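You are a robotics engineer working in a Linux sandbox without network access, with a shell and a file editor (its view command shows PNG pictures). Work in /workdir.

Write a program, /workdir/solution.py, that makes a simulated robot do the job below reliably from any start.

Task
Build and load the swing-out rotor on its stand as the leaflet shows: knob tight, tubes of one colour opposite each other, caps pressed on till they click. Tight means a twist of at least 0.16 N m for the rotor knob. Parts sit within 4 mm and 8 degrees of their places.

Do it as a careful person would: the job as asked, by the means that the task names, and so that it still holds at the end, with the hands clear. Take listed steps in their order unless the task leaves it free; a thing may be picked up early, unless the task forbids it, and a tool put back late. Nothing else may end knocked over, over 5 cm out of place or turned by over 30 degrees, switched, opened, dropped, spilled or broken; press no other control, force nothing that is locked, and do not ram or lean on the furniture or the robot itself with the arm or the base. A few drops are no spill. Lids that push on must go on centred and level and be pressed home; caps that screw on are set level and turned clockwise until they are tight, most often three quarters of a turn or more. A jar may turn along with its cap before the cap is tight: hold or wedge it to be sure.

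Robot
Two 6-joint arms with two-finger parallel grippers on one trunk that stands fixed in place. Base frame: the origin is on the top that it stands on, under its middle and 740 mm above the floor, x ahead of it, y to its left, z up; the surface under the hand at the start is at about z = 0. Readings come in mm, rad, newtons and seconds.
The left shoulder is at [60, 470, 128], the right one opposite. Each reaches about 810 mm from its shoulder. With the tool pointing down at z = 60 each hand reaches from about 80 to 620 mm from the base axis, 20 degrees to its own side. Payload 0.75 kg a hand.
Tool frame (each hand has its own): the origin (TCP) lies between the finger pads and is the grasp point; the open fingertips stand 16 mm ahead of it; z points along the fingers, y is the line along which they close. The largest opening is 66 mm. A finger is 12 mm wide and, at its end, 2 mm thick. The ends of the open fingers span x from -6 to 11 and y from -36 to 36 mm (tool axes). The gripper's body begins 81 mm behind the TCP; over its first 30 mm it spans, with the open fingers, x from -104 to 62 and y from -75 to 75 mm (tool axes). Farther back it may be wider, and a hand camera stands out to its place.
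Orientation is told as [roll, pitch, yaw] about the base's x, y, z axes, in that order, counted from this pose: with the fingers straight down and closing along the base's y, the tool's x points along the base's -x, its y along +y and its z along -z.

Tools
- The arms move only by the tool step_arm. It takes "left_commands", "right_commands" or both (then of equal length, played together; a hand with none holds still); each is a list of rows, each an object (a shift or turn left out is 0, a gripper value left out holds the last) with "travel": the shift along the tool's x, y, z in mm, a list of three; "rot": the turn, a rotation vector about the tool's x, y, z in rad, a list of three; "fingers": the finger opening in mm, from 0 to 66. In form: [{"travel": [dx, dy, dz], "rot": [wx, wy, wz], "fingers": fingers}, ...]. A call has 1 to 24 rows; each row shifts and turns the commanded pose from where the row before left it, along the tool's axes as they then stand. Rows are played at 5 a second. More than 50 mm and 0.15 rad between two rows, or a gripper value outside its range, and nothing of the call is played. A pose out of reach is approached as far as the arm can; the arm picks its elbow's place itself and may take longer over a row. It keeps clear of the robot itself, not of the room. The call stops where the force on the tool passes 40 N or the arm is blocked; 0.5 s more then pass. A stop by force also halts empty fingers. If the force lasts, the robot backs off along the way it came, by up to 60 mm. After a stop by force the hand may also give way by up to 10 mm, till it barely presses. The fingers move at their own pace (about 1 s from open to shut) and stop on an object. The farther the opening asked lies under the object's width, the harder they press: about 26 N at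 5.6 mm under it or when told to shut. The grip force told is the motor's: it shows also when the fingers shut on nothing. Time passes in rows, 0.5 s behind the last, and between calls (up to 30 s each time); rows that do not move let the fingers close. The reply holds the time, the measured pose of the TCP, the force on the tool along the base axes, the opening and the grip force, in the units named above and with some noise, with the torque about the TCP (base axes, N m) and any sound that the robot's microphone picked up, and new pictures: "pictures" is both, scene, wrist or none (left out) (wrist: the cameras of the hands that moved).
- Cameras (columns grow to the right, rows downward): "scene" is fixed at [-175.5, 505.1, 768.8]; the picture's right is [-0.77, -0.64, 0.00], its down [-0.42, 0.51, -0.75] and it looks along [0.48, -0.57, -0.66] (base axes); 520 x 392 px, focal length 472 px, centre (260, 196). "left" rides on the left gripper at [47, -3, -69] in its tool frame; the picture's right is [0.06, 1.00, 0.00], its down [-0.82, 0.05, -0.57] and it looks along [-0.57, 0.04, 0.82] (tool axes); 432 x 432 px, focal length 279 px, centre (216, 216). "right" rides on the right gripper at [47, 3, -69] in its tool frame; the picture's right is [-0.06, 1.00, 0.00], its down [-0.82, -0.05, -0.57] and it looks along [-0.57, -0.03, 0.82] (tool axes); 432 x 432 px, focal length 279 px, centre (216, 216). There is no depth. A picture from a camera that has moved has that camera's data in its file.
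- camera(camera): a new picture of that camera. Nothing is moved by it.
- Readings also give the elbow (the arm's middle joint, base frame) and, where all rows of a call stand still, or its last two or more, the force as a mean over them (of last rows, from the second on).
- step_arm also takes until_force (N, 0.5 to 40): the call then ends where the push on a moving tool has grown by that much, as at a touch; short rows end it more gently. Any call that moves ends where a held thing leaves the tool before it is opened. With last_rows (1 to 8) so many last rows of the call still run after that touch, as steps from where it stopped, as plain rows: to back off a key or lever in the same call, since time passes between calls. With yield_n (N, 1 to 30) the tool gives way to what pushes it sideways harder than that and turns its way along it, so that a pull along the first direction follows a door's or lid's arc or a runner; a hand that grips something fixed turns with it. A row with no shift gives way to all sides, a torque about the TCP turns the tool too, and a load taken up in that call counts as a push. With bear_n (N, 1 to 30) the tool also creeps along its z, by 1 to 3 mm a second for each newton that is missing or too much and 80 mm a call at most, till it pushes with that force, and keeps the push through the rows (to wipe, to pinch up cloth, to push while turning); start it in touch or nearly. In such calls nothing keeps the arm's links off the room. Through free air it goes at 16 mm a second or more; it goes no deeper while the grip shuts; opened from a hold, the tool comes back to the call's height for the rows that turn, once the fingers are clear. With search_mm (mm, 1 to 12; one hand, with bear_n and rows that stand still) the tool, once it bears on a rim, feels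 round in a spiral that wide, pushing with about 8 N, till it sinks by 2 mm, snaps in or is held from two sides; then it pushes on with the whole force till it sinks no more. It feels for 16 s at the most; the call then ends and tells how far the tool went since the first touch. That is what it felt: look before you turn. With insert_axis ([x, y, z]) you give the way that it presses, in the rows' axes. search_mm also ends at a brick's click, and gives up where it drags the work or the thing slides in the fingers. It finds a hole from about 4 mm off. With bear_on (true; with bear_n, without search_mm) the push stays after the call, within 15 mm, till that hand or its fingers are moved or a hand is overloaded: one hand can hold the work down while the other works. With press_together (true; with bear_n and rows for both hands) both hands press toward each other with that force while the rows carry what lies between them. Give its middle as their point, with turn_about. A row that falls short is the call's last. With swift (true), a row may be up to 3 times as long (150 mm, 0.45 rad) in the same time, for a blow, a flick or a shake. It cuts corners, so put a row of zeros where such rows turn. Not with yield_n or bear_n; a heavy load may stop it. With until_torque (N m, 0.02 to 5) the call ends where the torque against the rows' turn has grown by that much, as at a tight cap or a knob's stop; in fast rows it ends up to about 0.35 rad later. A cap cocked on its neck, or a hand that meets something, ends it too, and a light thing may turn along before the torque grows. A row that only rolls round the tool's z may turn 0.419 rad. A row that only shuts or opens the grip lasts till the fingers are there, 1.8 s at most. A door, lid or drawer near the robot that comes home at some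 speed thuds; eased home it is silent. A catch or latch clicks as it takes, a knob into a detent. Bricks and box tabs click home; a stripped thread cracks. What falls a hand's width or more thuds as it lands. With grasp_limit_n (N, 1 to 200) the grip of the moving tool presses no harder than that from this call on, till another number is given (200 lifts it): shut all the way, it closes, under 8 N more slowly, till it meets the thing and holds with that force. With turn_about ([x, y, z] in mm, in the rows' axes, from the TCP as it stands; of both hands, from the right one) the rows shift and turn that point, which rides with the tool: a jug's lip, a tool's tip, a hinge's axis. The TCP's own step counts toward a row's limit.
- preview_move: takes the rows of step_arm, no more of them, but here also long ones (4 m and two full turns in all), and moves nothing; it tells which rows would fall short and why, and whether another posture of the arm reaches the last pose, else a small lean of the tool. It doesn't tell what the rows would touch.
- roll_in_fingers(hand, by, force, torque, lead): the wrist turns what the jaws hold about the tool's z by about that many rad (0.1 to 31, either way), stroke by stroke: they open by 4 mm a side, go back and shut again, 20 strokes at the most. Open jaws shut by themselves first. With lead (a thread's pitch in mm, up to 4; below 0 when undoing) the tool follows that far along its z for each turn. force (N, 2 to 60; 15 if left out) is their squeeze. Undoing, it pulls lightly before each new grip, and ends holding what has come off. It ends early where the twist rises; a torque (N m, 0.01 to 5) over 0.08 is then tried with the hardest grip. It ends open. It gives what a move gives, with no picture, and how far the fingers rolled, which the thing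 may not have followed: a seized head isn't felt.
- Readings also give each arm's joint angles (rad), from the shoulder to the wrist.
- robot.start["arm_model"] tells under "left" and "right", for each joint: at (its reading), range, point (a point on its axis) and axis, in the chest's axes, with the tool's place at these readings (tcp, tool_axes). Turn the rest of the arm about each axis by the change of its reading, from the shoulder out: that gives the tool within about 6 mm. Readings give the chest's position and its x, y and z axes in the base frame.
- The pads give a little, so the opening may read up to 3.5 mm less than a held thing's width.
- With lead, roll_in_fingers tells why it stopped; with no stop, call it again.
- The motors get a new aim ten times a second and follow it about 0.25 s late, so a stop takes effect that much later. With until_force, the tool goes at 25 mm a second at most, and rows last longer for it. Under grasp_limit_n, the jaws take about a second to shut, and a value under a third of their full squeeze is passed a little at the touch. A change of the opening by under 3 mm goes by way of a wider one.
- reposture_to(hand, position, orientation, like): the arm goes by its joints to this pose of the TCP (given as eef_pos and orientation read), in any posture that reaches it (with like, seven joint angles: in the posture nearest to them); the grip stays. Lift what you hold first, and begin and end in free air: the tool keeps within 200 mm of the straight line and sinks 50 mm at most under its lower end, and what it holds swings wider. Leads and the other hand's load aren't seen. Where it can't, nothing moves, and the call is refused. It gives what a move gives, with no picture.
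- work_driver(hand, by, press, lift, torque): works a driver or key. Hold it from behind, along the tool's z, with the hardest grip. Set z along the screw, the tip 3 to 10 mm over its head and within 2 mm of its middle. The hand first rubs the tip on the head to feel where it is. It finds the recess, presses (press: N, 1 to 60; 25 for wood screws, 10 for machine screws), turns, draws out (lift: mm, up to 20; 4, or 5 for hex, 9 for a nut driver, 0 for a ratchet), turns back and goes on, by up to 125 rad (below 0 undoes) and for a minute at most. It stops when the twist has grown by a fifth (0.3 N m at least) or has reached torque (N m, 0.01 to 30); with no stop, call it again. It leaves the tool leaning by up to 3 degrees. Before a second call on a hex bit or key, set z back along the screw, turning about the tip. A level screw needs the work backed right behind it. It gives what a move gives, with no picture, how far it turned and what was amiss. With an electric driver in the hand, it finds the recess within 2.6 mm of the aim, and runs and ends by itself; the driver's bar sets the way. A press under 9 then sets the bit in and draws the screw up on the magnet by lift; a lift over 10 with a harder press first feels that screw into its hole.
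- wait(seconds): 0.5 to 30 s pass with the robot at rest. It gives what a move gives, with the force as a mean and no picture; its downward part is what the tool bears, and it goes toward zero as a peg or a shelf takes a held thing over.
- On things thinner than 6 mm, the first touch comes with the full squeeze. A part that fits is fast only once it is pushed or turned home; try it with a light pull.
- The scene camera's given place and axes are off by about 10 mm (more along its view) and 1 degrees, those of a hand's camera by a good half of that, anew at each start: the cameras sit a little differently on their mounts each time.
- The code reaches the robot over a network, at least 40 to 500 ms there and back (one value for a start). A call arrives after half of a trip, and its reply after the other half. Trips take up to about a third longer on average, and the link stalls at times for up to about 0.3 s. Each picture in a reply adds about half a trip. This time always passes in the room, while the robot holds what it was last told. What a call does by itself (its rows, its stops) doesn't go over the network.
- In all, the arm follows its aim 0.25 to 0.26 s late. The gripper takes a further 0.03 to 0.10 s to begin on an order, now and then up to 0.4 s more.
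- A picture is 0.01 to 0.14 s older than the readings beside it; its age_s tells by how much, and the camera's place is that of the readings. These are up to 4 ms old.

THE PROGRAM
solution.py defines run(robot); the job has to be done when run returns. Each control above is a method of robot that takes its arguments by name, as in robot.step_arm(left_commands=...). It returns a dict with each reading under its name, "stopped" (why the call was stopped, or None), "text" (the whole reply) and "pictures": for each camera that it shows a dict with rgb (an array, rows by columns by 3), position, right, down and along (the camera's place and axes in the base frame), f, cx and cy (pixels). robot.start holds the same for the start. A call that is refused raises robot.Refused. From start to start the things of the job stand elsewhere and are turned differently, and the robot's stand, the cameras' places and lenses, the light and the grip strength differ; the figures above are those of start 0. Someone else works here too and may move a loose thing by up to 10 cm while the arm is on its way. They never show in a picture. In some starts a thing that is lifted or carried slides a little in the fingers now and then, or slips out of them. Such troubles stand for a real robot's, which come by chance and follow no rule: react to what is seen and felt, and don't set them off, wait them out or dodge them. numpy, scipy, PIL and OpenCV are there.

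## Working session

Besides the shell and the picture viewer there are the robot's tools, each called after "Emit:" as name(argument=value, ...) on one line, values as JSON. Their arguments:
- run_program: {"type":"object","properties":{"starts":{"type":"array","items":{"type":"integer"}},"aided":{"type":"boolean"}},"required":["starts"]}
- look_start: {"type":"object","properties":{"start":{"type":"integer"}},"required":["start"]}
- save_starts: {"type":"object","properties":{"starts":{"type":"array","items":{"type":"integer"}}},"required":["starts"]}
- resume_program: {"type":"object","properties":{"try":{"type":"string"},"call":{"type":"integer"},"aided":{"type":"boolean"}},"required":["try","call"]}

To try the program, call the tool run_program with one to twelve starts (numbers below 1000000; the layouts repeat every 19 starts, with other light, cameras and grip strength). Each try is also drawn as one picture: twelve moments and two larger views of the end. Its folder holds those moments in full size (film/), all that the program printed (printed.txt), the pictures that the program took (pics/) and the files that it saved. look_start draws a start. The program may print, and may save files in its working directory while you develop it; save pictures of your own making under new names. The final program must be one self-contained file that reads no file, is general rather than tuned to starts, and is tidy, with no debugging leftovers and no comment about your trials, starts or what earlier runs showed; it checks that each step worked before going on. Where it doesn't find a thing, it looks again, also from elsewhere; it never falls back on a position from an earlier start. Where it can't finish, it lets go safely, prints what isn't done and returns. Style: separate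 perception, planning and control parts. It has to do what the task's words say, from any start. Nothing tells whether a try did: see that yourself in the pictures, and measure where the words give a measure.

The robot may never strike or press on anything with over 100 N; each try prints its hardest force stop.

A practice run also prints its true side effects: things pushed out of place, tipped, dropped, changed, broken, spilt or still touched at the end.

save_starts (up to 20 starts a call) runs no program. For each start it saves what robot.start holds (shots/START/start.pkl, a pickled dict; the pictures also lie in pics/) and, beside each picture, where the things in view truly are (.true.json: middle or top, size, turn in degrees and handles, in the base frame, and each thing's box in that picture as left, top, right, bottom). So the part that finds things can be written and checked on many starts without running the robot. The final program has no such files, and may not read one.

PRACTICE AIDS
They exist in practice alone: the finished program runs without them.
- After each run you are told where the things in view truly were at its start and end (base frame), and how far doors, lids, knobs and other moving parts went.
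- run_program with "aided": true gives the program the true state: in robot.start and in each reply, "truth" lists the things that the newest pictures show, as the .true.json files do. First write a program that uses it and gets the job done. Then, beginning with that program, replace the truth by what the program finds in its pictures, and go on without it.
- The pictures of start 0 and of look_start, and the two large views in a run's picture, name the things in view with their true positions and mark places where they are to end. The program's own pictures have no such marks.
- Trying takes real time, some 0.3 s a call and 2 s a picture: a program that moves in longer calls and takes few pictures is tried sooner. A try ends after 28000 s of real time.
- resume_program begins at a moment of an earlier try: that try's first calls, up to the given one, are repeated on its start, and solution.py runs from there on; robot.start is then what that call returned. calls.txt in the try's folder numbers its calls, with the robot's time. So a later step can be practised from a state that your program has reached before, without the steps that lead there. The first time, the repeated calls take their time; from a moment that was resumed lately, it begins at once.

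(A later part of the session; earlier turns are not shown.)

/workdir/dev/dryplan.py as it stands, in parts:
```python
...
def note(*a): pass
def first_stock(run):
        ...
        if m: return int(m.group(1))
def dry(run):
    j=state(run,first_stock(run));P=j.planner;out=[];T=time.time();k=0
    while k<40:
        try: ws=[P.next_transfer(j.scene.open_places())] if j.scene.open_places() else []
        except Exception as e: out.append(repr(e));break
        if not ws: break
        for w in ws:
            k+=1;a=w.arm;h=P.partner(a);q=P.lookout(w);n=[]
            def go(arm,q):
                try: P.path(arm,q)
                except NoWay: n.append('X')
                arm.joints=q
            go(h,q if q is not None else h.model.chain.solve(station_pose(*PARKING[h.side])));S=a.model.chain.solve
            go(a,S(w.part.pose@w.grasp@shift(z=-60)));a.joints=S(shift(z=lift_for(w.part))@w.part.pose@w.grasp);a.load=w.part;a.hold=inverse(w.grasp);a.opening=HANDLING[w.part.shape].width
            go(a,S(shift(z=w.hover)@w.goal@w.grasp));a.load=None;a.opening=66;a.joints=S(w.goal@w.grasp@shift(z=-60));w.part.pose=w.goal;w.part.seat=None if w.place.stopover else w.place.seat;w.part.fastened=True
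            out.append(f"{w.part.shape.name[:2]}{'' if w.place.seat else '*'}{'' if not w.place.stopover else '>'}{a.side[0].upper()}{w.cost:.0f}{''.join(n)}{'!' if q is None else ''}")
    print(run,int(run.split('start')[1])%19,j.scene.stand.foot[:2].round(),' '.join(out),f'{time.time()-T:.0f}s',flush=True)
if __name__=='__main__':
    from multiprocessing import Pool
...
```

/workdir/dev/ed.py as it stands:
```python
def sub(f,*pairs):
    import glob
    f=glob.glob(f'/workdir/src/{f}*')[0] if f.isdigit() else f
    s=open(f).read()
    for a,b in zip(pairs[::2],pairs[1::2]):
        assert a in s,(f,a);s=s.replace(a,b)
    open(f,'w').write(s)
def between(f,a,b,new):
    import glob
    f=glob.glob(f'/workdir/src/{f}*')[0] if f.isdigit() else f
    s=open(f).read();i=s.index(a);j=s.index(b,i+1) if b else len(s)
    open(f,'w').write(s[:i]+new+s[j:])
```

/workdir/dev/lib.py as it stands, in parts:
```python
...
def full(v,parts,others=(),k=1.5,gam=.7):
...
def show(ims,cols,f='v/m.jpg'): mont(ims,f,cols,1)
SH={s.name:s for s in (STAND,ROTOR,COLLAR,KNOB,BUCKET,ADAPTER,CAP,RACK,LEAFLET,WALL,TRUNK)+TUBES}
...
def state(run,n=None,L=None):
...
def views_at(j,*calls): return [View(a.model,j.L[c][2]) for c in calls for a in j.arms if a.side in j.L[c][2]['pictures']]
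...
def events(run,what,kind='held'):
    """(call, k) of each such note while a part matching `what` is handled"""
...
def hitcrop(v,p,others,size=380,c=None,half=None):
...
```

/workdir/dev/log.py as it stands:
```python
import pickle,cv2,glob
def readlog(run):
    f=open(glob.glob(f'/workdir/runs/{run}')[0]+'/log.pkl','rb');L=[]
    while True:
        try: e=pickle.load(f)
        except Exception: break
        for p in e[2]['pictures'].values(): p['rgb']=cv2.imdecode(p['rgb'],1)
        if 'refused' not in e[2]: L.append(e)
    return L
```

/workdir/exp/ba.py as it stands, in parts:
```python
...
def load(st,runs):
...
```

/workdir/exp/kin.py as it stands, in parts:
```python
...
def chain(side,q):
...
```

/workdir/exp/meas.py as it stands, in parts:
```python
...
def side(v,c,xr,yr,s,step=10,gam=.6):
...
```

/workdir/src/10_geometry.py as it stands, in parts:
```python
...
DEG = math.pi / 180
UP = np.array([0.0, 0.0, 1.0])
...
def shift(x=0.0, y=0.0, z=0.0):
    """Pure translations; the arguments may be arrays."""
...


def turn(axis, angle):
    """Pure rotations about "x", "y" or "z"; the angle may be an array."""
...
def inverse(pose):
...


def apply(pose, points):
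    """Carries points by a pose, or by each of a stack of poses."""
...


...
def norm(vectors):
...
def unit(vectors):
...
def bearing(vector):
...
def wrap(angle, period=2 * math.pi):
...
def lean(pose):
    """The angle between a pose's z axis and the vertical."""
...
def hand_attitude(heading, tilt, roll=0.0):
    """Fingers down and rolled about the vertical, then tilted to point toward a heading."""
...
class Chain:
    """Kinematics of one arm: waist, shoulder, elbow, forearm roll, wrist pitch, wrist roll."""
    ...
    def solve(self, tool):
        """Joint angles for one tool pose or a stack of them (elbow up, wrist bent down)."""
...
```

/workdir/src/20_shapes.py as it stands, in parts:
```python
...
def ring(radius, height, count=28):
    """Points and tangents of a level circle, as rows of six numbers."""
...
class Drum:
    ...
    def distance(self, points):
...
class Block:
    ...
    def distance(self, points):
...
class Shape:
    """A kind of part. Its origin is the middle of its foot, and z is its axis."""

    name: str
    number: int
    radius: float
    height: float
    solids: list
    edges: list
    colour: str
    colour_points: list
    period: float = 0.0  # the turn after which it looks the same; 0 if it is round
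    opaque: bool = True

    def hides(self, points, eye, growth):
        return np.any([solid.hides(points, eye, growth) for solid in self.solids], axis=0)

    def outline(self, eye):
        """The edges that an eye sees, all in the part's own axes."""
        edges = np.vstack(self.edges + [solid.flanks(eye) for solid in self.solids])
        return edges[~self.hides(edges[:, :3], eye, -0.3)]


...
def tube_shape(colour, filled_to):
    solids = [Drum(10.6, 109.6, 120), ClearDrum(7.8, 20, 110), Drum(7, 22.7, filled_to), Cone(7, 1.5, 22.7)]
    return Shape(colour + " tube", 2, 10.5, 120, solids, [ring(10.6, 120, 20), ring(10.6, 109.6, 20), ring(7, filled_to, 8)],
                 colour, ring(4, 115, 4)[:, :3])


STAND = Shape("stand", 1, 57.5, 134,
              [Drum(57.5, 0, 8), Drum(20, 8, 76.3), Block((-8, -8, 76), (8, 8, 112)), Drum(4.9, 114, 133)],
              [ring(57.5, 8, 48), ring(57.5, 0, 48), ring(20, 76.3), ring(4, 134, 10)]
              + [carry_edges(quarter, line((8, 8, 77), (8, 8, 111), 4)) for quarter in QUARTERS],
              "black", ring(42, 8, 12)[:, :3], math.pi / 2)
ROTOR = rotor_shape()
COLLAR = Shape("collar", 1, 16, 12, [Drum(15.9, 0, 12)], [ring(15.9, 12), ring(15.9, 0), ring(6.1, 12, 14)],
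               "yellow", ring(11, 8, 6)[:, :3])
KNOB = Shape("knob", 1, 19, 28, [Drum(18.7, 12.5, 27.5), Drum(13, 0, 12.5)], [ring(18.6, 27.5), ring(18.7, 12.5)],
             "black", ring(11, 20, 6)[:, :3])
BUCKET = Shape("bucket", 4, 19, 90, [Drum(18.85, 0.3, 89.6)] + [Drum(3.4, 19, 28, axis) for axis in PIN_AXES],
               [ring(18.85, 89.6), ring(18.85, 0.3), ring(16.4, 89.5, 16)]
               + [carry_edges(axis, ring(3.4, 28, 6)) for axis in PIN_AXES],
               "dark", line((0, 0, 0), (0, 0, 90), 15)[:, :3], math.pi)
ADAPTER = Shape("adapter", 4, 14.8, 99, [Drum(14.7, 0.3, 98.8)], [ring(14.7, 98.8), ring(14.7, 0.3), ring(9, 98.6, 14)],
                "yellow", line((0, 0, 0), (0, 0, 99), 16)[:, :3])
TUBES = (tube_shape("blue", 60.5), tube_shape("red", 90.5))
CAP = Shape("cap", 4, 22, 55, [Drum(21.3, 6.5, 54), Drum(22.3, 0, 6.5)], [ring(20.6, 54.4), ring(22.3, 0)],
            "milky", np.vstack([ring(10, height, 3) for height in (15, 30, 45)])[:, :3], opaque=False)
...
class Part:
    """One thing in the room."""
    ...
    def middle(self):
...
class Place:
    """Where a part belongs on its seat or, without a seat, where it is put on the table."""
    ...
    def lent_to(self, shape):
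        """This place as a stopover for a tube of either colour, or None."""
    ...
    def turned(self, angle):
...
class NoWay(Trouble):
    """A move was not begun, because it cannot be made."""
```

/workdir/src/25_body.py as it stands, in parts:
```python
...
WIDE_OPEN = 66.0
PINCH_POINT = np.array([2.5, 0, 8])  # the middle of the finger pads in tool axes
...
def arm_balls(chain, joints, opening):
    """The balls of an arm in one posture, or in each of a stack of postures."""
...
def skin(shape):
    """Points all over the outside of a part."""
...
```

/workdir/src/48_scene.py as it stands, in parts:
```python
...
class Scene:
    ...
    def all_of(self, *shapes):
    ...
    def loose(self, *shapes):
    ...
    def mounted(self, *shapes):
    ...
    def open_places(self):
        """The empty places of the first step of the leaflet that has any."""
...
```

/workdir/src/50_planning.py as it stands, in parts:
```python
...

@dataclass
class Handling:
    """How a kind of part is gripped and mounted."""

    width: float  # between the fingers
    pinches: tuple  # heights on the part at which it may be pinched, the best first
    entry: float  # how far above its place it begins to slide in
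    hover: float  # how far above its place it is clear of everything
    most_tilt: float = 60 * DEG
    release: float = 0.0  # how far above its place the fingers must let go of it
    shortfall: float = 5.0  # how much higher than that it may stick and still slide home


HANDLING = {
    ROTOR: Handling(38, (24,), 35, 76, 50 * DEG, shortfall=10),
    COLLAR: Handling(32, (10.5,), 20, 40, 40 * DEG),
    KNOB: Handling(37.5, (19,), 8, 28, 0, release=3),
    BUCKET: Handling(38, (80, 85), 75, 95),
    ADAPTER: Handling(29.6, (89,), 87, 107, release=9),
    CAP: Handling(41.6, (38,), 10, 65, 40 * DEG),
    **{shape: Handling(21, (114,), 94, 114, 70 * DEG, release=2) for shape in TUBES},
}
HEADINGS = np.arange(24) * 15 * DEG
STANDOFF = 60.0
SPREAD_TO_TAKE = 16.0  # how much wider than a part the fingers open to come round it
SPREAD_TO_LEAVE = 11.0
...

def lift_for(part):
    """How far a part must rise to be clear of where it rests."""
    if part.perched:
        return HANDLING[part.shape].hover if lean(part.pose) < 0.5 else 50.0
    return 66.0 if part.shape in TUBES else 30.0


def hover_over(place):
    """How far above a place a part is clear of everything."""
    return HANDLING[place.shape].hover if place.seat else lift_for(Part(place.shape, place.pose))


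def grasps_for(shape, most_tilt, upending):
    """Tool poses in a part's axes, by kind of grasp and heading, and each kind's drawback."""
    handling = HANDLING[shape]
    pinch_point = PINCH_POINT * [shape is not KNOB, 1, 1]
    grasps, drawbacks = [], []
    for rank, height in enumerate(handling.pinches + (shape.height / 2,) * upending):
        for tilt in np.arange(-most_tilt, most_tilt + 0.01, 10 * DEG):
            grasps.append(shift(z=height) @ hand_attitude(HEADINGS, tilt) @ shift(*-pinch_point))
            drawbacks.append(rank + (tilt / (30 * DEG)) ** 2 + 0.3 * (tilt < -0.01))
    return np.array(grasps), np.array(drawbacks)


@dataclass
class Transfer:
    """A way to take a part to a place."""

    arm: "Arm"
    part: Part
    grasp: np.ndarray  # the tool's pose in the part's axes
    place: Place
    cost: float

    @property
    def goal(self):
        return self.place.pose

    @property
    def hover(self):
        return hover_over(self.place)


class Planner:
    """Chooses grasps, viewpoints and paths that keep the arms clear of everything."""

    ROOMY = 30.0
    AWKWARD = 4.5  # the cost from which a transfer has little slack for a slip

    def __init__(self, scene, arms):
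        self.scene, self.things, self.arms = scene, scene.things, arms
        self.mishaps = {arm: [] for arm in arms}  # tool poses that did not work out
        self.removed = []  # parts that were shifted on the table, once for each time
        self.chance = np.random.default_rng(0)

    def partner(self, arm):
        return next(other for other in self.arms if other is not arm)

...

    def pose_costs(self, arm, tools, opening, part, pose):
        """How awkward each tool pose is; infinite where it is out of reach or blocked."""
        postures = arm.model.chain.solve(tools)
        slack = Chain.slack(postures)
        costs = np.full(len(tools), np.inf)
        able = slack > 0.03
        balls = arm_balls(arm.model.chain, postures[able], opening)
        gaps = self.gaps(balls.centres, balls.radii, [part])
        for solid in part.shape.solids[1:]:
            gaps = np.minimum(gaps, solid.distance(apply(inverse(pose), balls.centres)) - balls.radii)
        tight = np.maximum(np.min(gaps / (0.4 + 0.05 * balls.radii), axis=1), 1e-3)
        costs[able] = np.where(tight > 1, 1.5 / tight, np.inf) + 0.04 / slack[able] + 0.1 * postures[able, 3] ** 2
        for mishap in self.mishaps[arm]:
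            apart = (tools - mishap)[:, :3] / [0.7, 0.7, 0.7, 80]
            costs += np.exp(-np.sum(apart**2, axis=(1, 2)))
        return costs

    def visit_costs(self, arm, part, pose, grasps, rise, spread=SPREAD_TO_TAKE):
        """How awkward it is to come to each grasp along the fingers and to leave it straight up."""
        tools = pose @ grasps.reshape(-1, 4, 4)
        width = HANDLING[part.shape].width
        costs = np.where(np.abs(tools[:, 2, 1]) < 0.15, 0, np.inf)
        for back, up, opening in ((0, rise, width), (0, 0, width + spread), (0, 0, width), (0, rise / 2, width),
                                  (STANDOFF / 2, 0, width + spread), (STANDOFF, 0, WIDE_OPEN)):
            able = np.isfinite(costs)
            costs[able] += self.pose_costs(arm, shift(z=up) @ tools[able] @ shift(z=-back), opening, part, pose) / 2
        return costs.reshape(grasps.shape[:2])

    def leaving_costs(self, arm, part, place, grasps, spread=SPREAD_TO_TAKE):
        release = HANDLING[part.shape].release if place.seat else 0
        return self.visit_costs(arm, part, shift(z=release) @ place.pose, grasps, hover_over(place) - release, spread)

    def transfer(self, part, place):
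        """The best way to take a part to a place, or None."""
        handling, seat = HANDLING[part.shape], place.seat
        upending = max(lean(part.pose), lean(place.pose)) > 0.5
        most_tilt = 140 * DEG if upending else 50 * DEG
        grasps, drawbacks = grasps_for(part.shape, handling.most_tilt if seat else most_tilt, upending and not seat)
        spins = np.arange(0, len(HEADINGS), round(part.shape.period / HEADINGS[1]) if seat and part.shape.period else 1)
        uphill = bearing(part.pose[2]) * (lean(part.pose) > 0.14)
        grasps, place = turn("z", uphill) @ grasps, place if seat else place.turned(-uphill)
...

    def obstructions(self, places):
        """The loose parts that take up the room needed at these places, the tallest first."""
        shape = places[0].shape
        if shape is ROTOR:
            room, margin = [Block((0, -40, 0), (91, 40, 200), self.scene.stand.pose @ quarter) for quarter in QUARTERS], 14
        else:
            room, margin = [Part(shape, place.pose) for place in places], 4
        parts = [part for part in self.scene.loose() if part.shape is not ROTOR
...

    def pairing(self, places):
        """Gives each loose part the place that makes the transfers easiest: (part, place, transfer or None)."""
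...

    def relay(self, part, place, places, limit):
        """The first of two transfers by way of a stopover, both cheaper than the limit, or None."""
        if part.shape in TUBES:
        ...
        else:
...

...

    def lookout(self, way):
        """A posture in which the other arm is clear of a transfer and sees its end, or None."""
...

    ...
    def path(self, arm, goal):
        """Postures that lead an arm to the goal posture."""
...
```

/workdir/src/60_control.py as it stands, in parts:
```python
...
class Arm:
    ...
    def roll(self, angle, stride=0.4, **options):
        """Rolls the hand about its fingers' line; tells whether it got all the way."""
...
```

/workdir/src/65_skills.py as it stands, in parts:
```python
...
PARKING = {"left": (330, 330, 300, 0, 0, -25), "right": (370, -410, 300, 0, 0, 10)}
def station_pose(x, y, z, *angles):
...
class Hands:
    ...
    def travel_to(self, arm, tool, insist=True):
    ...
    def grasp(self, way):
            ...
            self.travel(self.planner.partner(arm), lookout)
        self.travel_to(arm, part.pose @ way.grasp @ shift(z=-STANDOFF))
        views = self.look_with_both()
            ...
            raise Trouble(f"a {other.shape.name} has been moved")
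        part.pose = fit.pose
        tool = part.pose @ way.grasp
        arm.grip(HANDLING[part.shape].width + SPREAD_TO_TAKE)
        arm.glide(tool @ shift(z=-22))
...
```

```bash
cd /workdir && cat > /tmp/e1.py <<'EOF'
exec(open('/workdir/dev/ed.py').read())
between('50','@dataclass\nclass Handling','HEADINGS = ','''@dataclass
class Handling:
    """How a kind of part is gripped and mounted."""

    width: float  # between the fingers
    pinches: tuple  # heights on the part at which it is pinched for mounting, the best first
    spare_pinches: tuple  # further heights that do for turning it over on the table
    entry: float  # how far above its place it begins to slide in
    hover: float  # how far above its place it is clear of everything
    most_tilt: float = 60 * DEG
    release: float = 0.0  # how far above its place the fingers must let go of it
    shortfall: float = 5.0  # how much higher than that it may stick and still slide home


HANDLING = {
    ROTOR: Handling(38, (24,), (), 35, 76, 50 * DEG, shortfall=10),
    COLLAR: Handling(32, (10.5,), (6,), 20, 40, 40 * DEG),
    KNOB: Handling(37.5, (19,), (15,), 8, 28, 0, release=3),
    BUCKET: Handling(38, (80, 85), (48, 10), 75, 95),
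    ADAPTER: Handling(29.6, (89,), (50, 10), 87, 107, release=9),
    CAP: Handling(41.6, (38,), (46, 17), 10, 65, 40 * DEG),
    **{shape: Handling(21, (114,), (65,), 94, 114, 70 * DEG, release=2) for shape in TUBES},
}
''')
between('50','def lift_for','@dataclass\nclass Transfer','''def lift_for(part):
    """How far a part must rise to be clear of where it rests."""
    if part.perched:
        return HANDLING[part.shape].hover if part.posture == "upright" else 50.0
    return 66.0 if part.shape in TUBES and part.posture == "upright" else 30.0


def hover_over(place):
    """How far above a place a part is clear of everything."""
    return HANDLING[place.shape].hover if place.seat else lift_for(Part(place.shape, place.pose))


def spins_at(place):
    """The turns about its own axis, counted in headings, with which a part may go to a place."""
    play = 0 if place.seat else 30 * DEG if Part(place.shape, place.pose).posture == "lying" else math.pi
    return np.flatnonzero(np.abs(wrap(HEADINGS, place.shape.period or HEADINGS[1])) < play + 0.01)


class Grasps:
    """The ways to hold a part: tool poses in its axes, by kind of grasp and heading."""

    def __init__(self, part):
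        shape, handling = part.shape, HANDLING[part.shape]
        kinds = []
        for rank, height in enumerate(handling.pinches + handling.spare_pinches):
            for tilt in np.arange(-180, 180, 10) * DEG:
                between_fingers = shape.height - height if math.cos(tilt) > 0 else height
                if between_fingers < 30 or abs(math.sin(tilt)) > 0.8:
                    kinds.append((rank, height, tilt))
        rank, height, tilt = np.array(kinds).T[..., None]
        self.twist = wrap(bearing(part.pose[2]), HEADINGS[1]) * (part.posture == "lying")  # levels the fingers
        pinch_point = PINCH_POINT * [shape is not KNOB, 1, 1]
        self.poses = shift(z=height) @ hand_attitude(HEADINGS + self.twist, tilt) @ shift(*-pinch_point)
        self.drawbacks = np.minimum(rank, 1)
        self.for_mounting = (rank < len(handling.pinches)) & (np.abs(tilt) < handling.most_tilt + 0.01)

    def aligned(self, place):
        """A place on the table, turned so that the level grasps stay level there."""
        return place if place.seat else place.turned(-self.twist)


''')
sub('50','''    place: Place
    cost: float

''','''    place: Place
    cost: float
    drag: np.ndarray  # the shift by which the closing fingers roll a lying part aside

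''')
between('50','    def pose_costs','    def obstructions','''    def pose_costs(self, arm, tools, opening, part, pose):
        """How awkward each tool pose is; infinite where it is out of reach or blocked."""
        postures = arm.model.chain.solve(tools)
        slack = Chain.slack(postures)
        costs = np.full(len(tools), np.inf)
        able = slack > 0.03
        balls = arm_balls(arm.model.chain, postures[able], opening)
        gaps = self.gaps(balls.centres, balls.radii, [part])
        for solid in part.shape.solids[1:] if part.shape.period else ():
            gaps = np.minimum(gaps, solid.distance(apply(inverse(pose), balls.centres)) - balls.radii)
        tight = np.maximum(np.min(gaps / (0.4 + 0.05 * balls.radii), axis=1), 1e-3)
        costs[able] = np.where(tight > 1, 1.5 / tight, np.inf) + 0.04 / slack[able] + 0.1 * postures[able, 3] ** 2
        for mishap in self.mishaps[arm]:
            apart = (tools - mishap)[:, :3] / [0.7, 0.7, 0.7, 80]
            costs += np.exp(-np.sum(apart**2, axis=(1, 2)))
        return costs

    def visit_costs(self, arm, part, pose, grasps, rise, wanted=True, spread=SPREAD_TO_TAKE):
        """How awkward it is to come to each wanted grasp along the fingers and to leave it straight up."""
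        tools = pose @ grasps
        width = HANDLING[part.shape].width
        camera_up, askew, upward = np.moveaxis(tools[..., 2, :3], -1, 0)
        costs = 0.5 * (np.arccos(np.clip(-upward, -1, 1)) / (30 * DEG)) ** 2 + 0.15 * (camera_up > 0.1) + 8 * askew**2
        most_askew = 0.15 if lean(pose) < 0.15 else 0.55
        costs[~(wanted & (upward < 0.05) & (np.abs(askew) < most_askew))] = np.inf
        for back, up, opening in ((0, 0, width + spread), (0, rise, width), (0, 0, width), (0, rise / 2, width),
                                  (STANDOFF / 2, 0, width + spread), (STANDOFF, 0, WIDE_OPEN)):
            able = np.isfinite(costs)
            if able.any():
                costs[able] += self.pose_costs(arm, shift(z=up) @ tools[able] @ shift(z=-back), opening, part, pose) / 2
        return costs

    def taking_costs(self, arm, part, grasps, wanted=True):
        """The costs of picking a part up, by drag, kind of grasp and heading, and the drags."""
        sideways = unit(np.cross(UP, part.pose[:3, 2]))
        asides = (0, 6, -6, 11, -11) if part.posture == "lying" and not part.perched else (0,)
        drags = shift(*np.outer(sideways, asides))
        costs = [self.visit_costs(arm, part, drag @ part.pose, grasps.poses, lift_for(part), wanted) + (aside / 7) ** 2
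                 for drag, aside in zip(drags, asides)]
        return np.array(costs) + grasps.drawbacks, drags

    def leaving_costs(self, arm, part, place, grasps, wanted=True, spread=SPREAD_TO_TAKE):
        release = HANDLING[part.shape].release if place.seat else 0
        return self.visit_costs(arm, part, shift(z=release) @ place.pose, grasps, hover_over(place) - release, wanted, spread)

    def transfer(self, part, place):
        """The best way to take a part to a place, or None."""
        grasps = Grasps(part)
        place, spins = grasps.aligned(place), spins_at(place)
        found = []
        for arm in self.arms:
            taking, drags = self.taking_costs(arm, part, grasps, grasps.for_mounting | (place.seat is None))
            leaving = self.leaving_costs(arm, part, place, grasps.poses, np.isfinite(taking).any(axis=(0, 2))[:, None])
            costs = np.array([taking + np.roll(leaving, -spin, axis=1) for spin in spins])
            spin, drag, kind, heading = np.unravel_index(costs.argmin(), costs.shape)
            found.append(Transfer(arm, part, grasps.poses[kind, heading], place.turned(HEADINGS[spins[spin]]), costs.min(), drags[drag]))
        return min((way for way in found if np.isfinite(way.cost)), key=lambda way: way.cost, default=None)

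    def first_leg(self, part, goal, stops):
        """The first transfer of the easiest way to a goal that may lead over stopovers, or None."""
        grasps, places = Grasps(part), [goal] + stops
        legs = np.full((len(places) + 1, len(places)), np.inf)  # from each place, and last from where the part is
        for arm in self.arms:
            visits = []
            for place in places:
                costs = self.leaving_costs(arm, part, grasps.aligned(place), grasps.poses, grasps.for_mounting | (place.seat is None))
                visits.append(np.min([np.roll(costs, -spin, axis=1) for spin in spins_at(place)], axis=0))
            visits = np.array(visits)
            takings = [*visits + grasps.drawbacks, self.taking_costs(arm, part, grasps)[0].min(axis=0)]
            legs = np.minimum(legs, [np.min(taking + visits, axis=(1, 2)) for taking in takings])
        efforts = legs**2 + 6
        totals = efforts[-1] + dijkstra(efforts[:-1].T, indices=0)
        note('  route', part.shape.name, totals.min(), totals.argmin()); self.totals, self.legs, self.stops = totals, legs, places  #dbg
        ways = (self.transfer(part, places[index]) for index in np.argsort(totals)[:np.isfinite(totals).sum()])
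        return next(filter(None, ways), None)

    def adapted(self, way):
        """A transfer made to suit the way the part now sits in the fingers, or None."""
        grasp, spins = inverse(way.arm.hold), HEADINGS[spins_at(way.place)]
        costs = self.leaving_costs(way.arm, way.part, way.place, turn("z", spins) @ grasp, spread=SPREAD_TO_LEAVE - 2)
        costs += np.abs(wrap(spins))
        return replace(way, grasp=grasp, place=way.place.turned(spins[costs.argmin()])) if np.isfinite(costs).any() else None

    def free_spots(self, part, radius, count, shunned=()):
        """Roomy places of the floor that an arm reaches well, the best first."""
        floor, axis = self.scene.floor, self.scene.stand.foot
        room = np.min([thing.distance(floor + [0, 0, 8]) - 110 * (thing in shunned) for thing in self.things if thing is not part], axis=0)
        room = np.minimum(room, norm(floor - axis) - ROTOR.radius - 10)
        shoulders = sorted((arm.model.chain.shoulder[:2, 3] for arm in self.arms), key=lambda point: norm(point - axis[:2]))
        stretch = np.min(((cdist(floor[:, :2], shoulders) - 380) / 120) ** 4 + [0, 1], axis=1)
        costs = norm(floor - part.foot) / 200 + (80 / np.maximum(room, 1)) ** 3 + stretch
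        costs[room < radius + 22] = np.inf
        spots = []
        while len(spots) < count and np.isfinite(costs.min()):
            spots.append(floor[costs.argmin()])
            costs[norm(floor - spots[-1]) < 70] = np.inf
        return [shift(*spot) for spot in spots]

    def resting_places(self, part, shunned=()):
        """Places on the table where a part can be left, standing rather than lying."""
        shape = part.shape
        poses = [] if shape in TUBES else self.free_spots(part, shape.radius, 16, shunned)
        if shape is not ROTOR:
            level = shift(-shape.height / 2, 0, shape.radius) @ turn("y", math.pi / 2)
            poses += [spot @ turn("z", heading) @ level for index, spot in enumerate(self.free_spots(part, part.size, 12, shunned))
                      for heading in HEADINGS[index % 4::4]]
        return [Place(shape, None, pose) for pose in poses]

    def removal(self, part, shunned=()):
        """A transfer that takes a part to a better place on the table, or None."""
        if self.removed.count(part) >= self.MOST_REMOVALS:
            return None
        return next(filter(None, (self.transfer(part, place) for place in self.resting_places(part, shunned)[:40])), None)

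''')
between('50','    def relay','    def lookout','''    def relay(self, part, place, places):
        """The first transfer of a way over the table or, for a tube, over another adapter; or None."""
        stops = [other.lent_to(part.shape) for other in places if other is not place and part.shape in TUBES]
        if self.removed.count(part) < self.MOST_REMOVALS:
            stops += self.resting_places(part)
        return self.first_leg(part, place, stops)

    def next_transfer(self, places):
        """The transfer that best serves to fill these places."""
        plan = self.pairing(places)
        direct = {part: way for part, _, way in plan if way}
        clearing = (direct.get(part) or self.removal(part) for part in self.obstructions(places))
        relays = (self.relay(part, place, places) for part, place, way in plan if not self.obstructions([place])
                  and (way is None or way.cost > self.AWKWARD and part not in self.removed))
        farthest_first = sorted(direct.values(), key=lambda way: -norm(way.goal[:3, 3] - way.arm.model.chain.shoulder[:3, 3]))
        making_room = (self.removal(other, [part]) for part, _, _ in plan for other in self.neighbours(part))
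        for way in filter(None, itertools.chain(clearing, relays, farthest_first, making_room)):
            if way.place.seat is None:
                self.removed.append(way.part)
            return way
        raise NoWay(f"the {plan[0][0].shape.name} cannot be taken to its place" if plan else f"no {places[0].shape.name} was found")

    def neighbours(self, part):
        """The parts that rest close to this one and can be moved, the nearest first."""
        others = [other for other in self.scene.loose() if other is not part and norm(other.middle - part.middle) < 140
                  and (other.shape not in TUBES or other.posture == "lying")]
        return sorted(others, key=lambda other: norm(other.middle - part.middle))

''')
sub('50','''    AWKWARD = 4.5  # the cost from which a transfer has little slack for a slip
''','''    AWKWARD = 4.5  # the cost from which a transfer has little slack for a slip
    MOST_REMOVALS = 7
''')
sub('20','''    @property
    def perched(self):
        """Whether it rests on something else than the table or the rack's floor."""
        upright = abs(self.pose[2, 2])
        if upright > 0.7:
            return upright < 0.99 or self.middle[2] > self.shape.height / 2 + 8
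        return upright > 0.07 or self.middle[2] > self.shape.radius + 3
''','''    @property
    def posture(self):
        return "lying" if abs(self.pose[2, 2]) < 0.7 else "upright" if self.pose[2, 2] > 0 else "inverted"

    @property
    def perched(self):
        """Whether it rests on something else than the table or the rack's floor."""
        if self.posture == "lying":
            rest = Part(self.shape, self.shape.lying_pose)
            return abs(self.pose[2, 2] - rest.pose[2, 2]) > 0.07 or self.middle[2] > rest.middle[2] + 3
        return abs(self.pose[2, 2]) < 0.99 or self.middle[2] > self.shape.height / 2 + 8
''','''    opaque: bool = True

''','''    opaque: bool = True
    slope: float = 0.0  # how steeply its axis rises when it lies on its side

    @cached_property
    def lying_pose(self):
        """How it lies on its side with its middle over the origin."""
        pose = turn("y", math.pi / 2 - self.slope) @ shift(z=-self.height / 2)
        return shift(z=-apply(pose, np.vstack(self.edges)[:, :3])[:, 2].min()) @ pose

''','''ring(4, 115, 4)[:, :3])''','''ring(4, 115, 4)[:, :3], slope=1.8 * DEG)''',
'''"black", ring(11, 20, 6)[:, :3])''','''"black", ring(11, 20, 6)[:, :3], slope=24.5 * DEG)''')
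sub('65','''        self.travel_to(arm, part.pose @ way.grasp @ shift(z=-STANDOFF))''','''        self.travel_to(arm, way.drag @ part.pose @ way.grasp @ shift(z=-STANDOFF))''',
'''        part.pose = fit.pose
        tool = part.pose @ way.grasp
''','''        part.pose = way.drag @ fit.pose
        tool = part.pose @ way.grasp
''')
EOF
python /tmp/e1.py && cat > dev/mc.py <<'EOF'
exec(open('/workdir/dev/dryplan.py').read().split("def dry(")[0])
def stage(j,shape,rng):
    """mount everything before `shape`; return a loose part of that shape"""
    S=j.scene
    while True:
        pl=S.open_places();shapes={p.shape for p in pl}
        if shape in shapes and (len([p for p in pl if p.shape is shape])==1 or rng.random()<1/len(pl)): break
        p=max([p for p in pl if not(p.shape is shape and len(S.loose(shape))==1)],key=lambda p:p.pose[0,3]+p.pose[1,3]);q=(S.loose(p.shape) or [None])[0]
        if q is None: q=Part(p.shape,p.pose);S.things.append(q)
        q.pose=p.pose;q.seat=p.seat;q.fastened=True
    for q in S.loose():
        if norm((q.foot-S.stand.foot)[:2])<125 and q.shape is not ROTOR: q.pose=j.planner.resting_places(q)[0].pose
    return S.loose(shape)[0]
def drop(j,part,rng,posture):
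    S=j.scene;sh=part.shape;sk=np.vstack([skin(sh)]+[s.corners for s in sh.solids[:1]])
    def free(p): return min(t.distance(apply(p,sk)).min() for t in S.things if t is not part)>0.3 and all(t.shape.size>200 if 0 else Part(sh,p).distance(apply(t.pose,skin(t.shape))).min()>0 for t in S.all_of(STAND,*S.KINDS) if t is not part)
    while True:
        c=part.foot+rng.random()*(S.stand.foot-part.foot)+rng.normal(0,50,3);c[2]=0;yaw=rng.uniform(0,6.3)
        p=shift(*c)@turn('z',yaw)@(sh.lying_pose@turn('z',rng.uniform(-.6,.6)) if posture=='lying' else shift(z=sh.height)@turn('y',math.pi))
        if free(p): break
    if posture=='lying' and sh not in (BUCKET,KNOB):
        d=turn('z',yaw)[:3,1]*rng.choice([-1,1])
        for _ in range(int(rng.exponential(100))):
            if not free(shift(*d)@p) or p[0,3]<0: break
            p=shift(*d)@p
    part.pose=p
def trial(a):
    run,name,posture,seed=a;rng=np.random.default_rng(seed);j=JOB(run);P=j.planner;sh=SH[name];T=time.time()
    part=stage(j,sh,rng);drop(j,part,rng,posture);p0=part.middle.round().astype(int);ax=round(bearing(part.pose[:,2])/DEG)
    touch=[t.shape.name for t in j.scene.things if t is not part and t.distance(apply(part.pose,skin(sh))).min()<4]
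    for arm in j.arms: arm.joints=arm.model.chain.solve(station_pose(*PARKING[arm.side]));arm.opening=66
    out=[]
    for k in range(12):
        try: w=P.next_transfer(j.scene.open_places())
        except NoWay as e:
            G=Grasps(part);out.append('FAIL take='+str([round(P.taking_costs(arm,part,G)[0].min(),1) for arm in j.arms]));break
        a=w.arm;h=P.partner(a);n=[]
        if PATHS and w.part is part:
            q=P.lookout(w)
            def go(arm,q):
                try: P.path(arm,q)
                except NoWay: n.append('X')
                arm.joints=q
            go(h,q if q is not None else h.model.chain.solve(station_pose(*PARKING[h.side])));S=a.model.chain.solve
            go(a,S(w.drag@w.part.pose@w.grasp@shift(z=-60)));a.joints=S(shift(z=lift_for(w.part))@w.drag@w.part.pose@w.grasp);a.load=w.part;a.hold=inverse(w.grasp);a.opening=HANDLING[w.part.shape].width
            go(a,S(shift(z=w.hover)@w.goal@w.grasp));a.load=None;a.opening=66;a.joints=S(w.goal@w.grasp@shift(z=-60))
        W=lambda p:round(math.acos(np.clip(-(p@w.grasp)[2,2],-1,1))/DEG)
        out.append(f"{w.part.shape.name[:2]}{'*' if w.place.seat is None else ''}" if w.part is not part else f"[{'M' if w.place.seat and not w.place.stopover else Part(sh,w.goal).posture[0]}{a.side[0].upper()} {w.cost:.1f} W{W(part.pose)}>{W(w.goal)} d{norm(w.drag[:3,3]):.0f} s{abs((part.pose@w.grasp)[2,1]):.1f}{''.join(n)}]")
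        w.part.pose=w.goal;w.part.seat=None if w.place.stopover else w.place.seat;w.part.fastened=True
        if sh is KNOB and w.part is part and part.posture=='lying': part.pose=shift(*part.middle*[1,1,0])@turn('z',bearing(part.pose[:,2]))@sh.lying_pose
        if part.seat: break
    print(run[-2:],seed,name,posture,p0[:2],ax,touch,' '.join(out),f'{time.time()-T:.0f}s',flush=True)
    return j,part
def JOB(run):
    f=f'/tmp/job_{run}.pkl'
    if not os.path.exists(f):
        L=readlog(run);n=first_stock(run);pickle.dump([(None,None,e[2]) if i in(0,n) else None for i,e in enumerate(L[:n+1])],open(f+str(os.getpid()),'wb'));os.rename(f+str(os.getpid()),f)
    return state(run,first_stock(run),pickle.load(open(f,'rb')))
PATHS=int(os.environ.get('PATHS',0))
if __name__=='__main__':
    from multiprocessing import Pool
    runs=[os.path.basename(d) for d in sorted(glob.glob('runs/018*'))]
    lo,hi=map(int,sys.argv[1:3])
    def t(a): trial(a)
    Pool(2).map(t,[(runs[s%10],*x.replace('_',' ').split(':'),s) for x in sys.argv[3:] for s in range(lo,hi)],1)
EOF
export OMP_NUM_THREADS=1; timeout 560 python dev/mc.py 0 8 cap:lying bucket:lying 2>&1 | cut -c1-250
```

```text
40 1 cap lying [ 276 -505] -75 [] [lR 1.7 W10>10 d0 s0.0] ca [MR 4.0 W50>40 d0 s0.0] 14s
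38 0 cap lying [ 232 -185] -51 [] [MR 4.8 W60>30 d0 s0.0] 19s
45 3 cap lying [ 356 -311] 156 [] ca [MR 4.3 W50>40 d0 s0.0] 7s
42 2 cap lying [   5 -338] 156 ['trunk'] [MR 4.6 W52>40 d0 s0.3] 19s
46 4 cap lying [ 395 -472] 63 [] [lR 1.1 W0>0 d0 s0.0] [MR 3.9 W50>40 d0 s0.0] 13s
47 5 cap lying [ 294 -363] 16 [] [lR 1.1 W0>0 d0 s0.0] [MR 3.9 W50>40 d0 s0.0] 18s
50 6 cap lying [ 508 -302] 119 ['leaflet'] [lR 1.3 W10>10 d0 s0.0] [MR 3.9 W50>40 d0 s0.0] 15s
54 7 cap lying [ 171 -418] -64 ['trunk'] FAIL take=[np.float64(inf), np.float64(inf)] 16s
38 0 bucket lying [180 -71] -141 [] [uR 5.2 W33>60 d0 s0.3] [MR 1.5 W0>0 d0 s0.0] 28s
40 1 bucket lying [232  -9] -75 [] [lR 2.3 W0>0 d0 s0.0] [MR 5.3 W50>40 d0 s0.0] 34s
42 2 bucket lying [143 -60] 68 [] bu* [lL 2.6 W10>10 d0 s0.0] bu [MR 6.5 W40>50 d0 s0.0] 31s
45 3 bucket lying [213 -89] 156 [] [uR 5.0 W30>60 d0 s0.0] [MR 1.6 W0>0 d0 s0.0] 23s
46 4 bucket lying [  54 -251] 63 [] [uL 4.6 W50>40 d0 s0.0] [MR 1.4 W0>0 d0 s0.0] 21s
47 5 bucket lying [ 560 -414] 16 [] [lR 2.2 W0>0 d0 s0.0] [MR 5.7 W40>50 d0 s0.0] 16s
50 6 bucket lying [ 177 -216] 119 [] [uR 4.7 W30>60 d0 s0.0] bu [MR 1.5 W0>0 d0 s0.0] 22s
54 7 bucket lying [441 -63] -64 ['stand'] [lL 4.3 W33>30 d0 s0.3] [uL 4.3 W40>50 d0 s0.0] [MR 1.6 W10>10 d0 s0.0] 39s
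```

```bash
cd /workdir && export OMP_NUM_THREADS=1; (timeout 2400 python dev/mc.py 10 40 cap:lying adapter:lying red_tube:lying bucket:lying; timeout 900 python dev/mc.py 10 16 knob:lying knob:inverted collar:lying cap:inverted bucket:inverted adapter:inverted) > /tmp/mc1.txt 2>&1; sed 's/np.float64//g; s/ d0//g; s/ s0.0//g; s/lying //' /tmp/mc1.txt | cut -c1-170
```

```text
Still running in the background as job /tmp/bash_jobs.1000/8a482e7efb30 (pid 5096).
```

```bash
cd /workdir && wc -l /tmp/mc1.txt; f() { sed 's/np.float64//g; s/ d0//g; s/ s0.0//g; s/lying //' | cut -c1-190; }; grep -v '\[M' /tmp/mc1.txt | f; echo; grep '\[M' /tmp/mc1.txt | grep -E ' [7-9]\.[0-9] W| [1-9][0-9]\.[0-9] W|d6|d11' | f | head -30; echo; grep -E 'red tube' /tmp/mc1.txt | f | head -5;  grep -E 'knob|collar|inverted' /tmp/mc1.txt | f | awk 'NR%3==0'
```

```text
156 /tmp/mc1.txt
54 27 cap [ 364 -612] 4 ['wall'] ca ca FAIL take=[(inf), (inf)] 36s
45 13 red tube [345   7] -138 ['stand'] bl FAIL take=[(inf), (inf)] 8s
54 27 red tube [309  48] 125 [] bl bl FAIL take=[(inf), (inf)] 12s
46 34 red tube [380 -37] -75 ['bucket'] re bl bl FAIL take=[(inf), (inf)] 17s
55 28 bucket [ 471 -144] 26 ['bucket'] FAIL take=[(inf), (inf)] 14s
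46 14 knob [259  -3] -161 [] FAIL take=[(inf), (inf)] 9s
47 15 bucket inverted [456 -57] 169 [] bu FAIL take=[(4.8), (1.7)] 27s

40 11 cap [ 494 -164] -25 [] [lR 4.7 W18>10 d6 s0.3] ca [MR 3.9 W50>40] 18s
55 18 cap [ 409 -204] -152 ['bucket'] [lR 4.5 W25>20 d6 s0.3] [MR 3.9 W50>40] 14s
47 25 cap [ 412 -253] -159 ['bucket'] [uR 7.7 W61>30 s0.3] [MR 1.3 W10>10] 18s
38 10 adapter [ 460 -511] -152 [] [lR 3.9 W10>10 d6] ad [MR 4.0 W50>40] 15s
54 27 adapter [ 161 -364] 4 ['trunk'] [lR 3.2 W15>0 d6 s0.3] [MR 4.0 W40>50] 18s
55 28 adapter [ 428 -186] -158 ['bucket'] [MR 9.7 W40>50 d11] 10s
40 11 red tube [375  54] -25 [] re bl [lL 4.9 W12>10 d6] bl [MR 4.3 W50>40] 15s
46 14 red tube [121 -17] -85 [] [lR 2.5 W2>0 d6] bl [MR 4.3 W50>40] 5s
45 33 red tube [275  25] -23 ['bucket'] [lR 5.0 W22>20 d6] bl [MR 4.3 W50>40] 5s
56 39 red tube [282 140] 107 [] bl [lL 3.6 W22>20 d6] [MR 4.5 W30>60] 7s
38 10 bucket [ 223 -101] -152 [] [uR 8.7 W18>80 s0.3] [MR 1.5 W0>0] 9s
46 14 bucket [206 -80] 59 ['stand'] [lR 5.1 W25>20 d6 s0.3] [lR 2.1 W0>0] [MR 5.3 W40>50] 21s
45 23 bucket [245 -78] 79 [] [uL 10.3 W33>60 d11 s0.3] [MR 1.4 W0>0] 4s
42 32 bucket [197   3] -101 [] bu* [lL 3.4 W0>0 d6] [ML 5.3 W40>50] 31s
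47 15 knob [ 409 -259] -154 [] [lR 3.6 W14>30 d6 s0.2] [uR 3.2 W36>30] [MR 1.2 W0>0] 18s
38 10 knob inverted [ 271 -163] -15 [] [lR 7.0 W50>40] [lR 1.7 W4>20] [uR 2.7 W36>30] [MR 1.3 W0>0] 27s
40 11 collar [214  22] 53 [] [lL 3.0 W10>10 d6] [ML 4.1 W50>40] 9s
42 12 collar [ 170 -224] 1 [] [lR 4.5 W15>0 d6 s0.3] [lL 1.6 W0>0] [ML 4.5 W50>40] 13s
45 13 collar [191  -2] 28 [] [lL 7.5 W18>10 d11 s0.3] [ML 4.0 W50>40] 8s
42 12 adapter inverted [ 553 -482] 42 [] [lR 5.2 W40>50] [MR 7.0 W33>60 d6 s0.3] 7s

38 10 red tube [169 -61] -91 [] [MR 5.1 W28>60] 7s
42 12 red tube [164 129] -118 ['rack'] [lL 4.0 W22>20] bl [MR 4.4 W50>40] 5s
40 11 red tube [375  54] -25 [] re bl [lL 4.9 W12>10 d6] bl [MR 4.3 W50>40] 15s
45 13 red tube [345   7] -138 ['stand'] bl FAIL take=[(inf), (inf)] 8s
46 14 red tube [121 -17] -85 [] [lR 2.5 W2>0 d6] bl [MR 4.3 W50>40] 5s
42 12 knob [205 -79] 126 [] [lL 2.8 W14>30 s0.2] [uL 2.8 W25>40] [MR 1.5 W0>0] 15s
47 15 knob [ 409 -259] -154 [] [lR 3.6 W14>30 d6 s0.2] [uR 3.2 W36>30] [MR 1.2 W0>0] 18s
42 12 knob inverted [205 -79] 126 [] bu* [lL 6.9 W50>40] [lL 1.5 W14>10] [uL 3.3 W36>30] [MR 1.2 W0>0] 28s
47 15 knob inverted [ 409 -259] -154 [] [lR 6.1 W50>40] [lR 1.7 W4>20] [uR 3.3 W25>40] [MR 1.2 W0>0] 25s
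42 12 collar [ 170 -224] 1 [] [lR 4.5 W15>0 d6 s0.3] [lL 1.6 W0>0] [ML 4.5 W50>40] 13s
46 14 collar [191 -85] -129 [] bu* [MR 5.7 W52>40 s0.3] 17s
42 12 cap inverted [ 381 -554] 42 [] [lR 5.0 W50>40] [MR 4.5 W50>40] 9s
47 15 cap inverted [ 435 -546] 125 [] [lR 4.9 W40>50] [MR 4.1 W50>40] 11s
45 13 bucket inverted [ 258 -157] 42 [] [lR 6.0 W40>50] [MR 5.5 W40>50] 14s
38 10 adapter inverted [ 362 -263] 52 [] [lR 5.0 W50>40] ad [MR 4.0 W40>50] 11s
40 11 adapter inverted [164  12] 133 [] [lR 5.1 W40>50] ad [MR 4.1 W50>40] 15s
47 15 adapter inverted [ 104 -311] 125 [] [lR 5.5 W60>30] [ML 4.0 W40>50] 8s
```

```bash
cd /workdir && export OMP_NUM_THREADS=1; grep -n -E 'TAKE cap|refit|held|PUT' runs/018_start47/printed.txt | tail -24 | cut -c1-170; cat > /tmp/a.py <<'EOF'
exec(open('/workdir/dev/lib.py').read())
run='018_start47';L=readlog(run);ims=[]
ev=events(run,'cap','refit');print(ev)
for c,k in [ev[0],ev[-2],ev[-1]]+events(run,'cap','held')[-1:]:
    j=state(run,c+1,L);V=views_at(j,c-1,c);a=min(j.arms,key=lambda a:min(norm(p.middle-a.tool[:3,3]) for p in j.scene.loose(CAP)))
    p=min(j.scene.loose(CAP),key=lambda p:norm(p.middle-a.tool[:3,3]))
    ims+=[hitcrop(v,p,j.scene.things,380) for v in V]
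show(ims,4)
EOF
python /tmp/a.py
```

```text
379:[782 1685s] TAKE cap (97.2 -204.7 27.4) lean 0 right tilt 0 cost 1.17 to (327.4 -141.8 101.7)
380:[786 1690s]  refit (0.5 0.3 0.0 -0.0 -0.0 0.0) 0.84 58
384:[794 1699s]   held (0.1 0.4 -0.4 -0.0 -0.0 0.0) 0.83 82 41.80
392:[800 1707s]   held (0.0 0.1 0.1 0.0 -0.0 0.0) 0.83 80 41.80
397:[806 1719s] TAKE cap (557.9 -448.4 21.3) lean 91 right tilt 70 cost 7.38 to (529.5 -480.6 22.0)
398:[810 1725s]  refit (-0.8 -0.1 0.3 -0.7 0.7 -0.3) 0.89 60
402:[819 1736s]   held (-1.2 0.8 0.0 -0.1 -0.6 -0.1) 0.86 44 41.70
405:[826 1741s]  PUT (-0.1 0.2 -0.7 0.0 1.4 -0.3) 0.79
406:[826 1744s] TAKE cap (501.9 -479.7 22.0) lean 89 right tilt 70 cost 7.16 to (529.5 -480.6 22.0)
407:[830 1747s]  refit (-0.4 -0.2 -0.2 0.0 0.4 -0.4) 0.84 60
411:[838 1755s]   held (-0.7 0.8 -0.5 -0.0 -0.9 -0.1) 0.90 42 41.80
414:[845 1759s]  PUT (1.5 1.3 0.1 -0.0 -0.7 -0.1) 0.75
415:[845 1762s] TAKE cap (503.5 -478.6 21.8) lean 91 right tilt 70 cost 7.21 to (529.5 -480.6 22.0)
416:[849 1765s]  refit (-0.5 0.0 0.3 -0.0 -0.7 0.1) 0.79 60
420:[857 1772s]   held (-1.7 0.2 0.7 -0.0 -0.7 -0.2) 0.90 43 41.70
423:[864 1777s]  PUT (-0.0 0.1 0.1 -0.0 -0.6 0.0) 0.78
424:[864 1779s] TAKE cap (502.0 -479.9 21.8) lean 91 right tilt 70 cost 7.20 to (529.5 -480.6 22.0)
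425:[868 1783s]  refit (-0.1 0.4 0.4 -0.0 -0.8 -0.0) 0.80 60
429:[876 1790s]   held (-1.2 -2.2 0.9 0.2 -0.3 0.5) 0.81 44 41.90
432:[883 1796s]  PUT (-0.2 2.6 -0.6 0.0 1.3 0.9) 0.79
433:[883 1799s] TAKE cap (501.8 -477.8 22.0) lean 89 right tilt 70 cost 7.16 to (529.5 -480.6 22.0)
434:[887 1802s]  refit (-0.0 0.3 -0.3 0.0 0.6 0.0) 0.84 60
438:[895 1810s]   held (-0.1 0.2 -0.9 -0.0 -0.9 -0.1) 0.93 43 41.70
441:[902 1815s]  PUT (1.1 0.8 0.3 -0.0 -0.8 0.4) 0.75
[(642, 0), (733, 0), (761, 0), (786, 0), (810, 0), (830, 0), (849, 0), (868, 0), (887, 0)]
```

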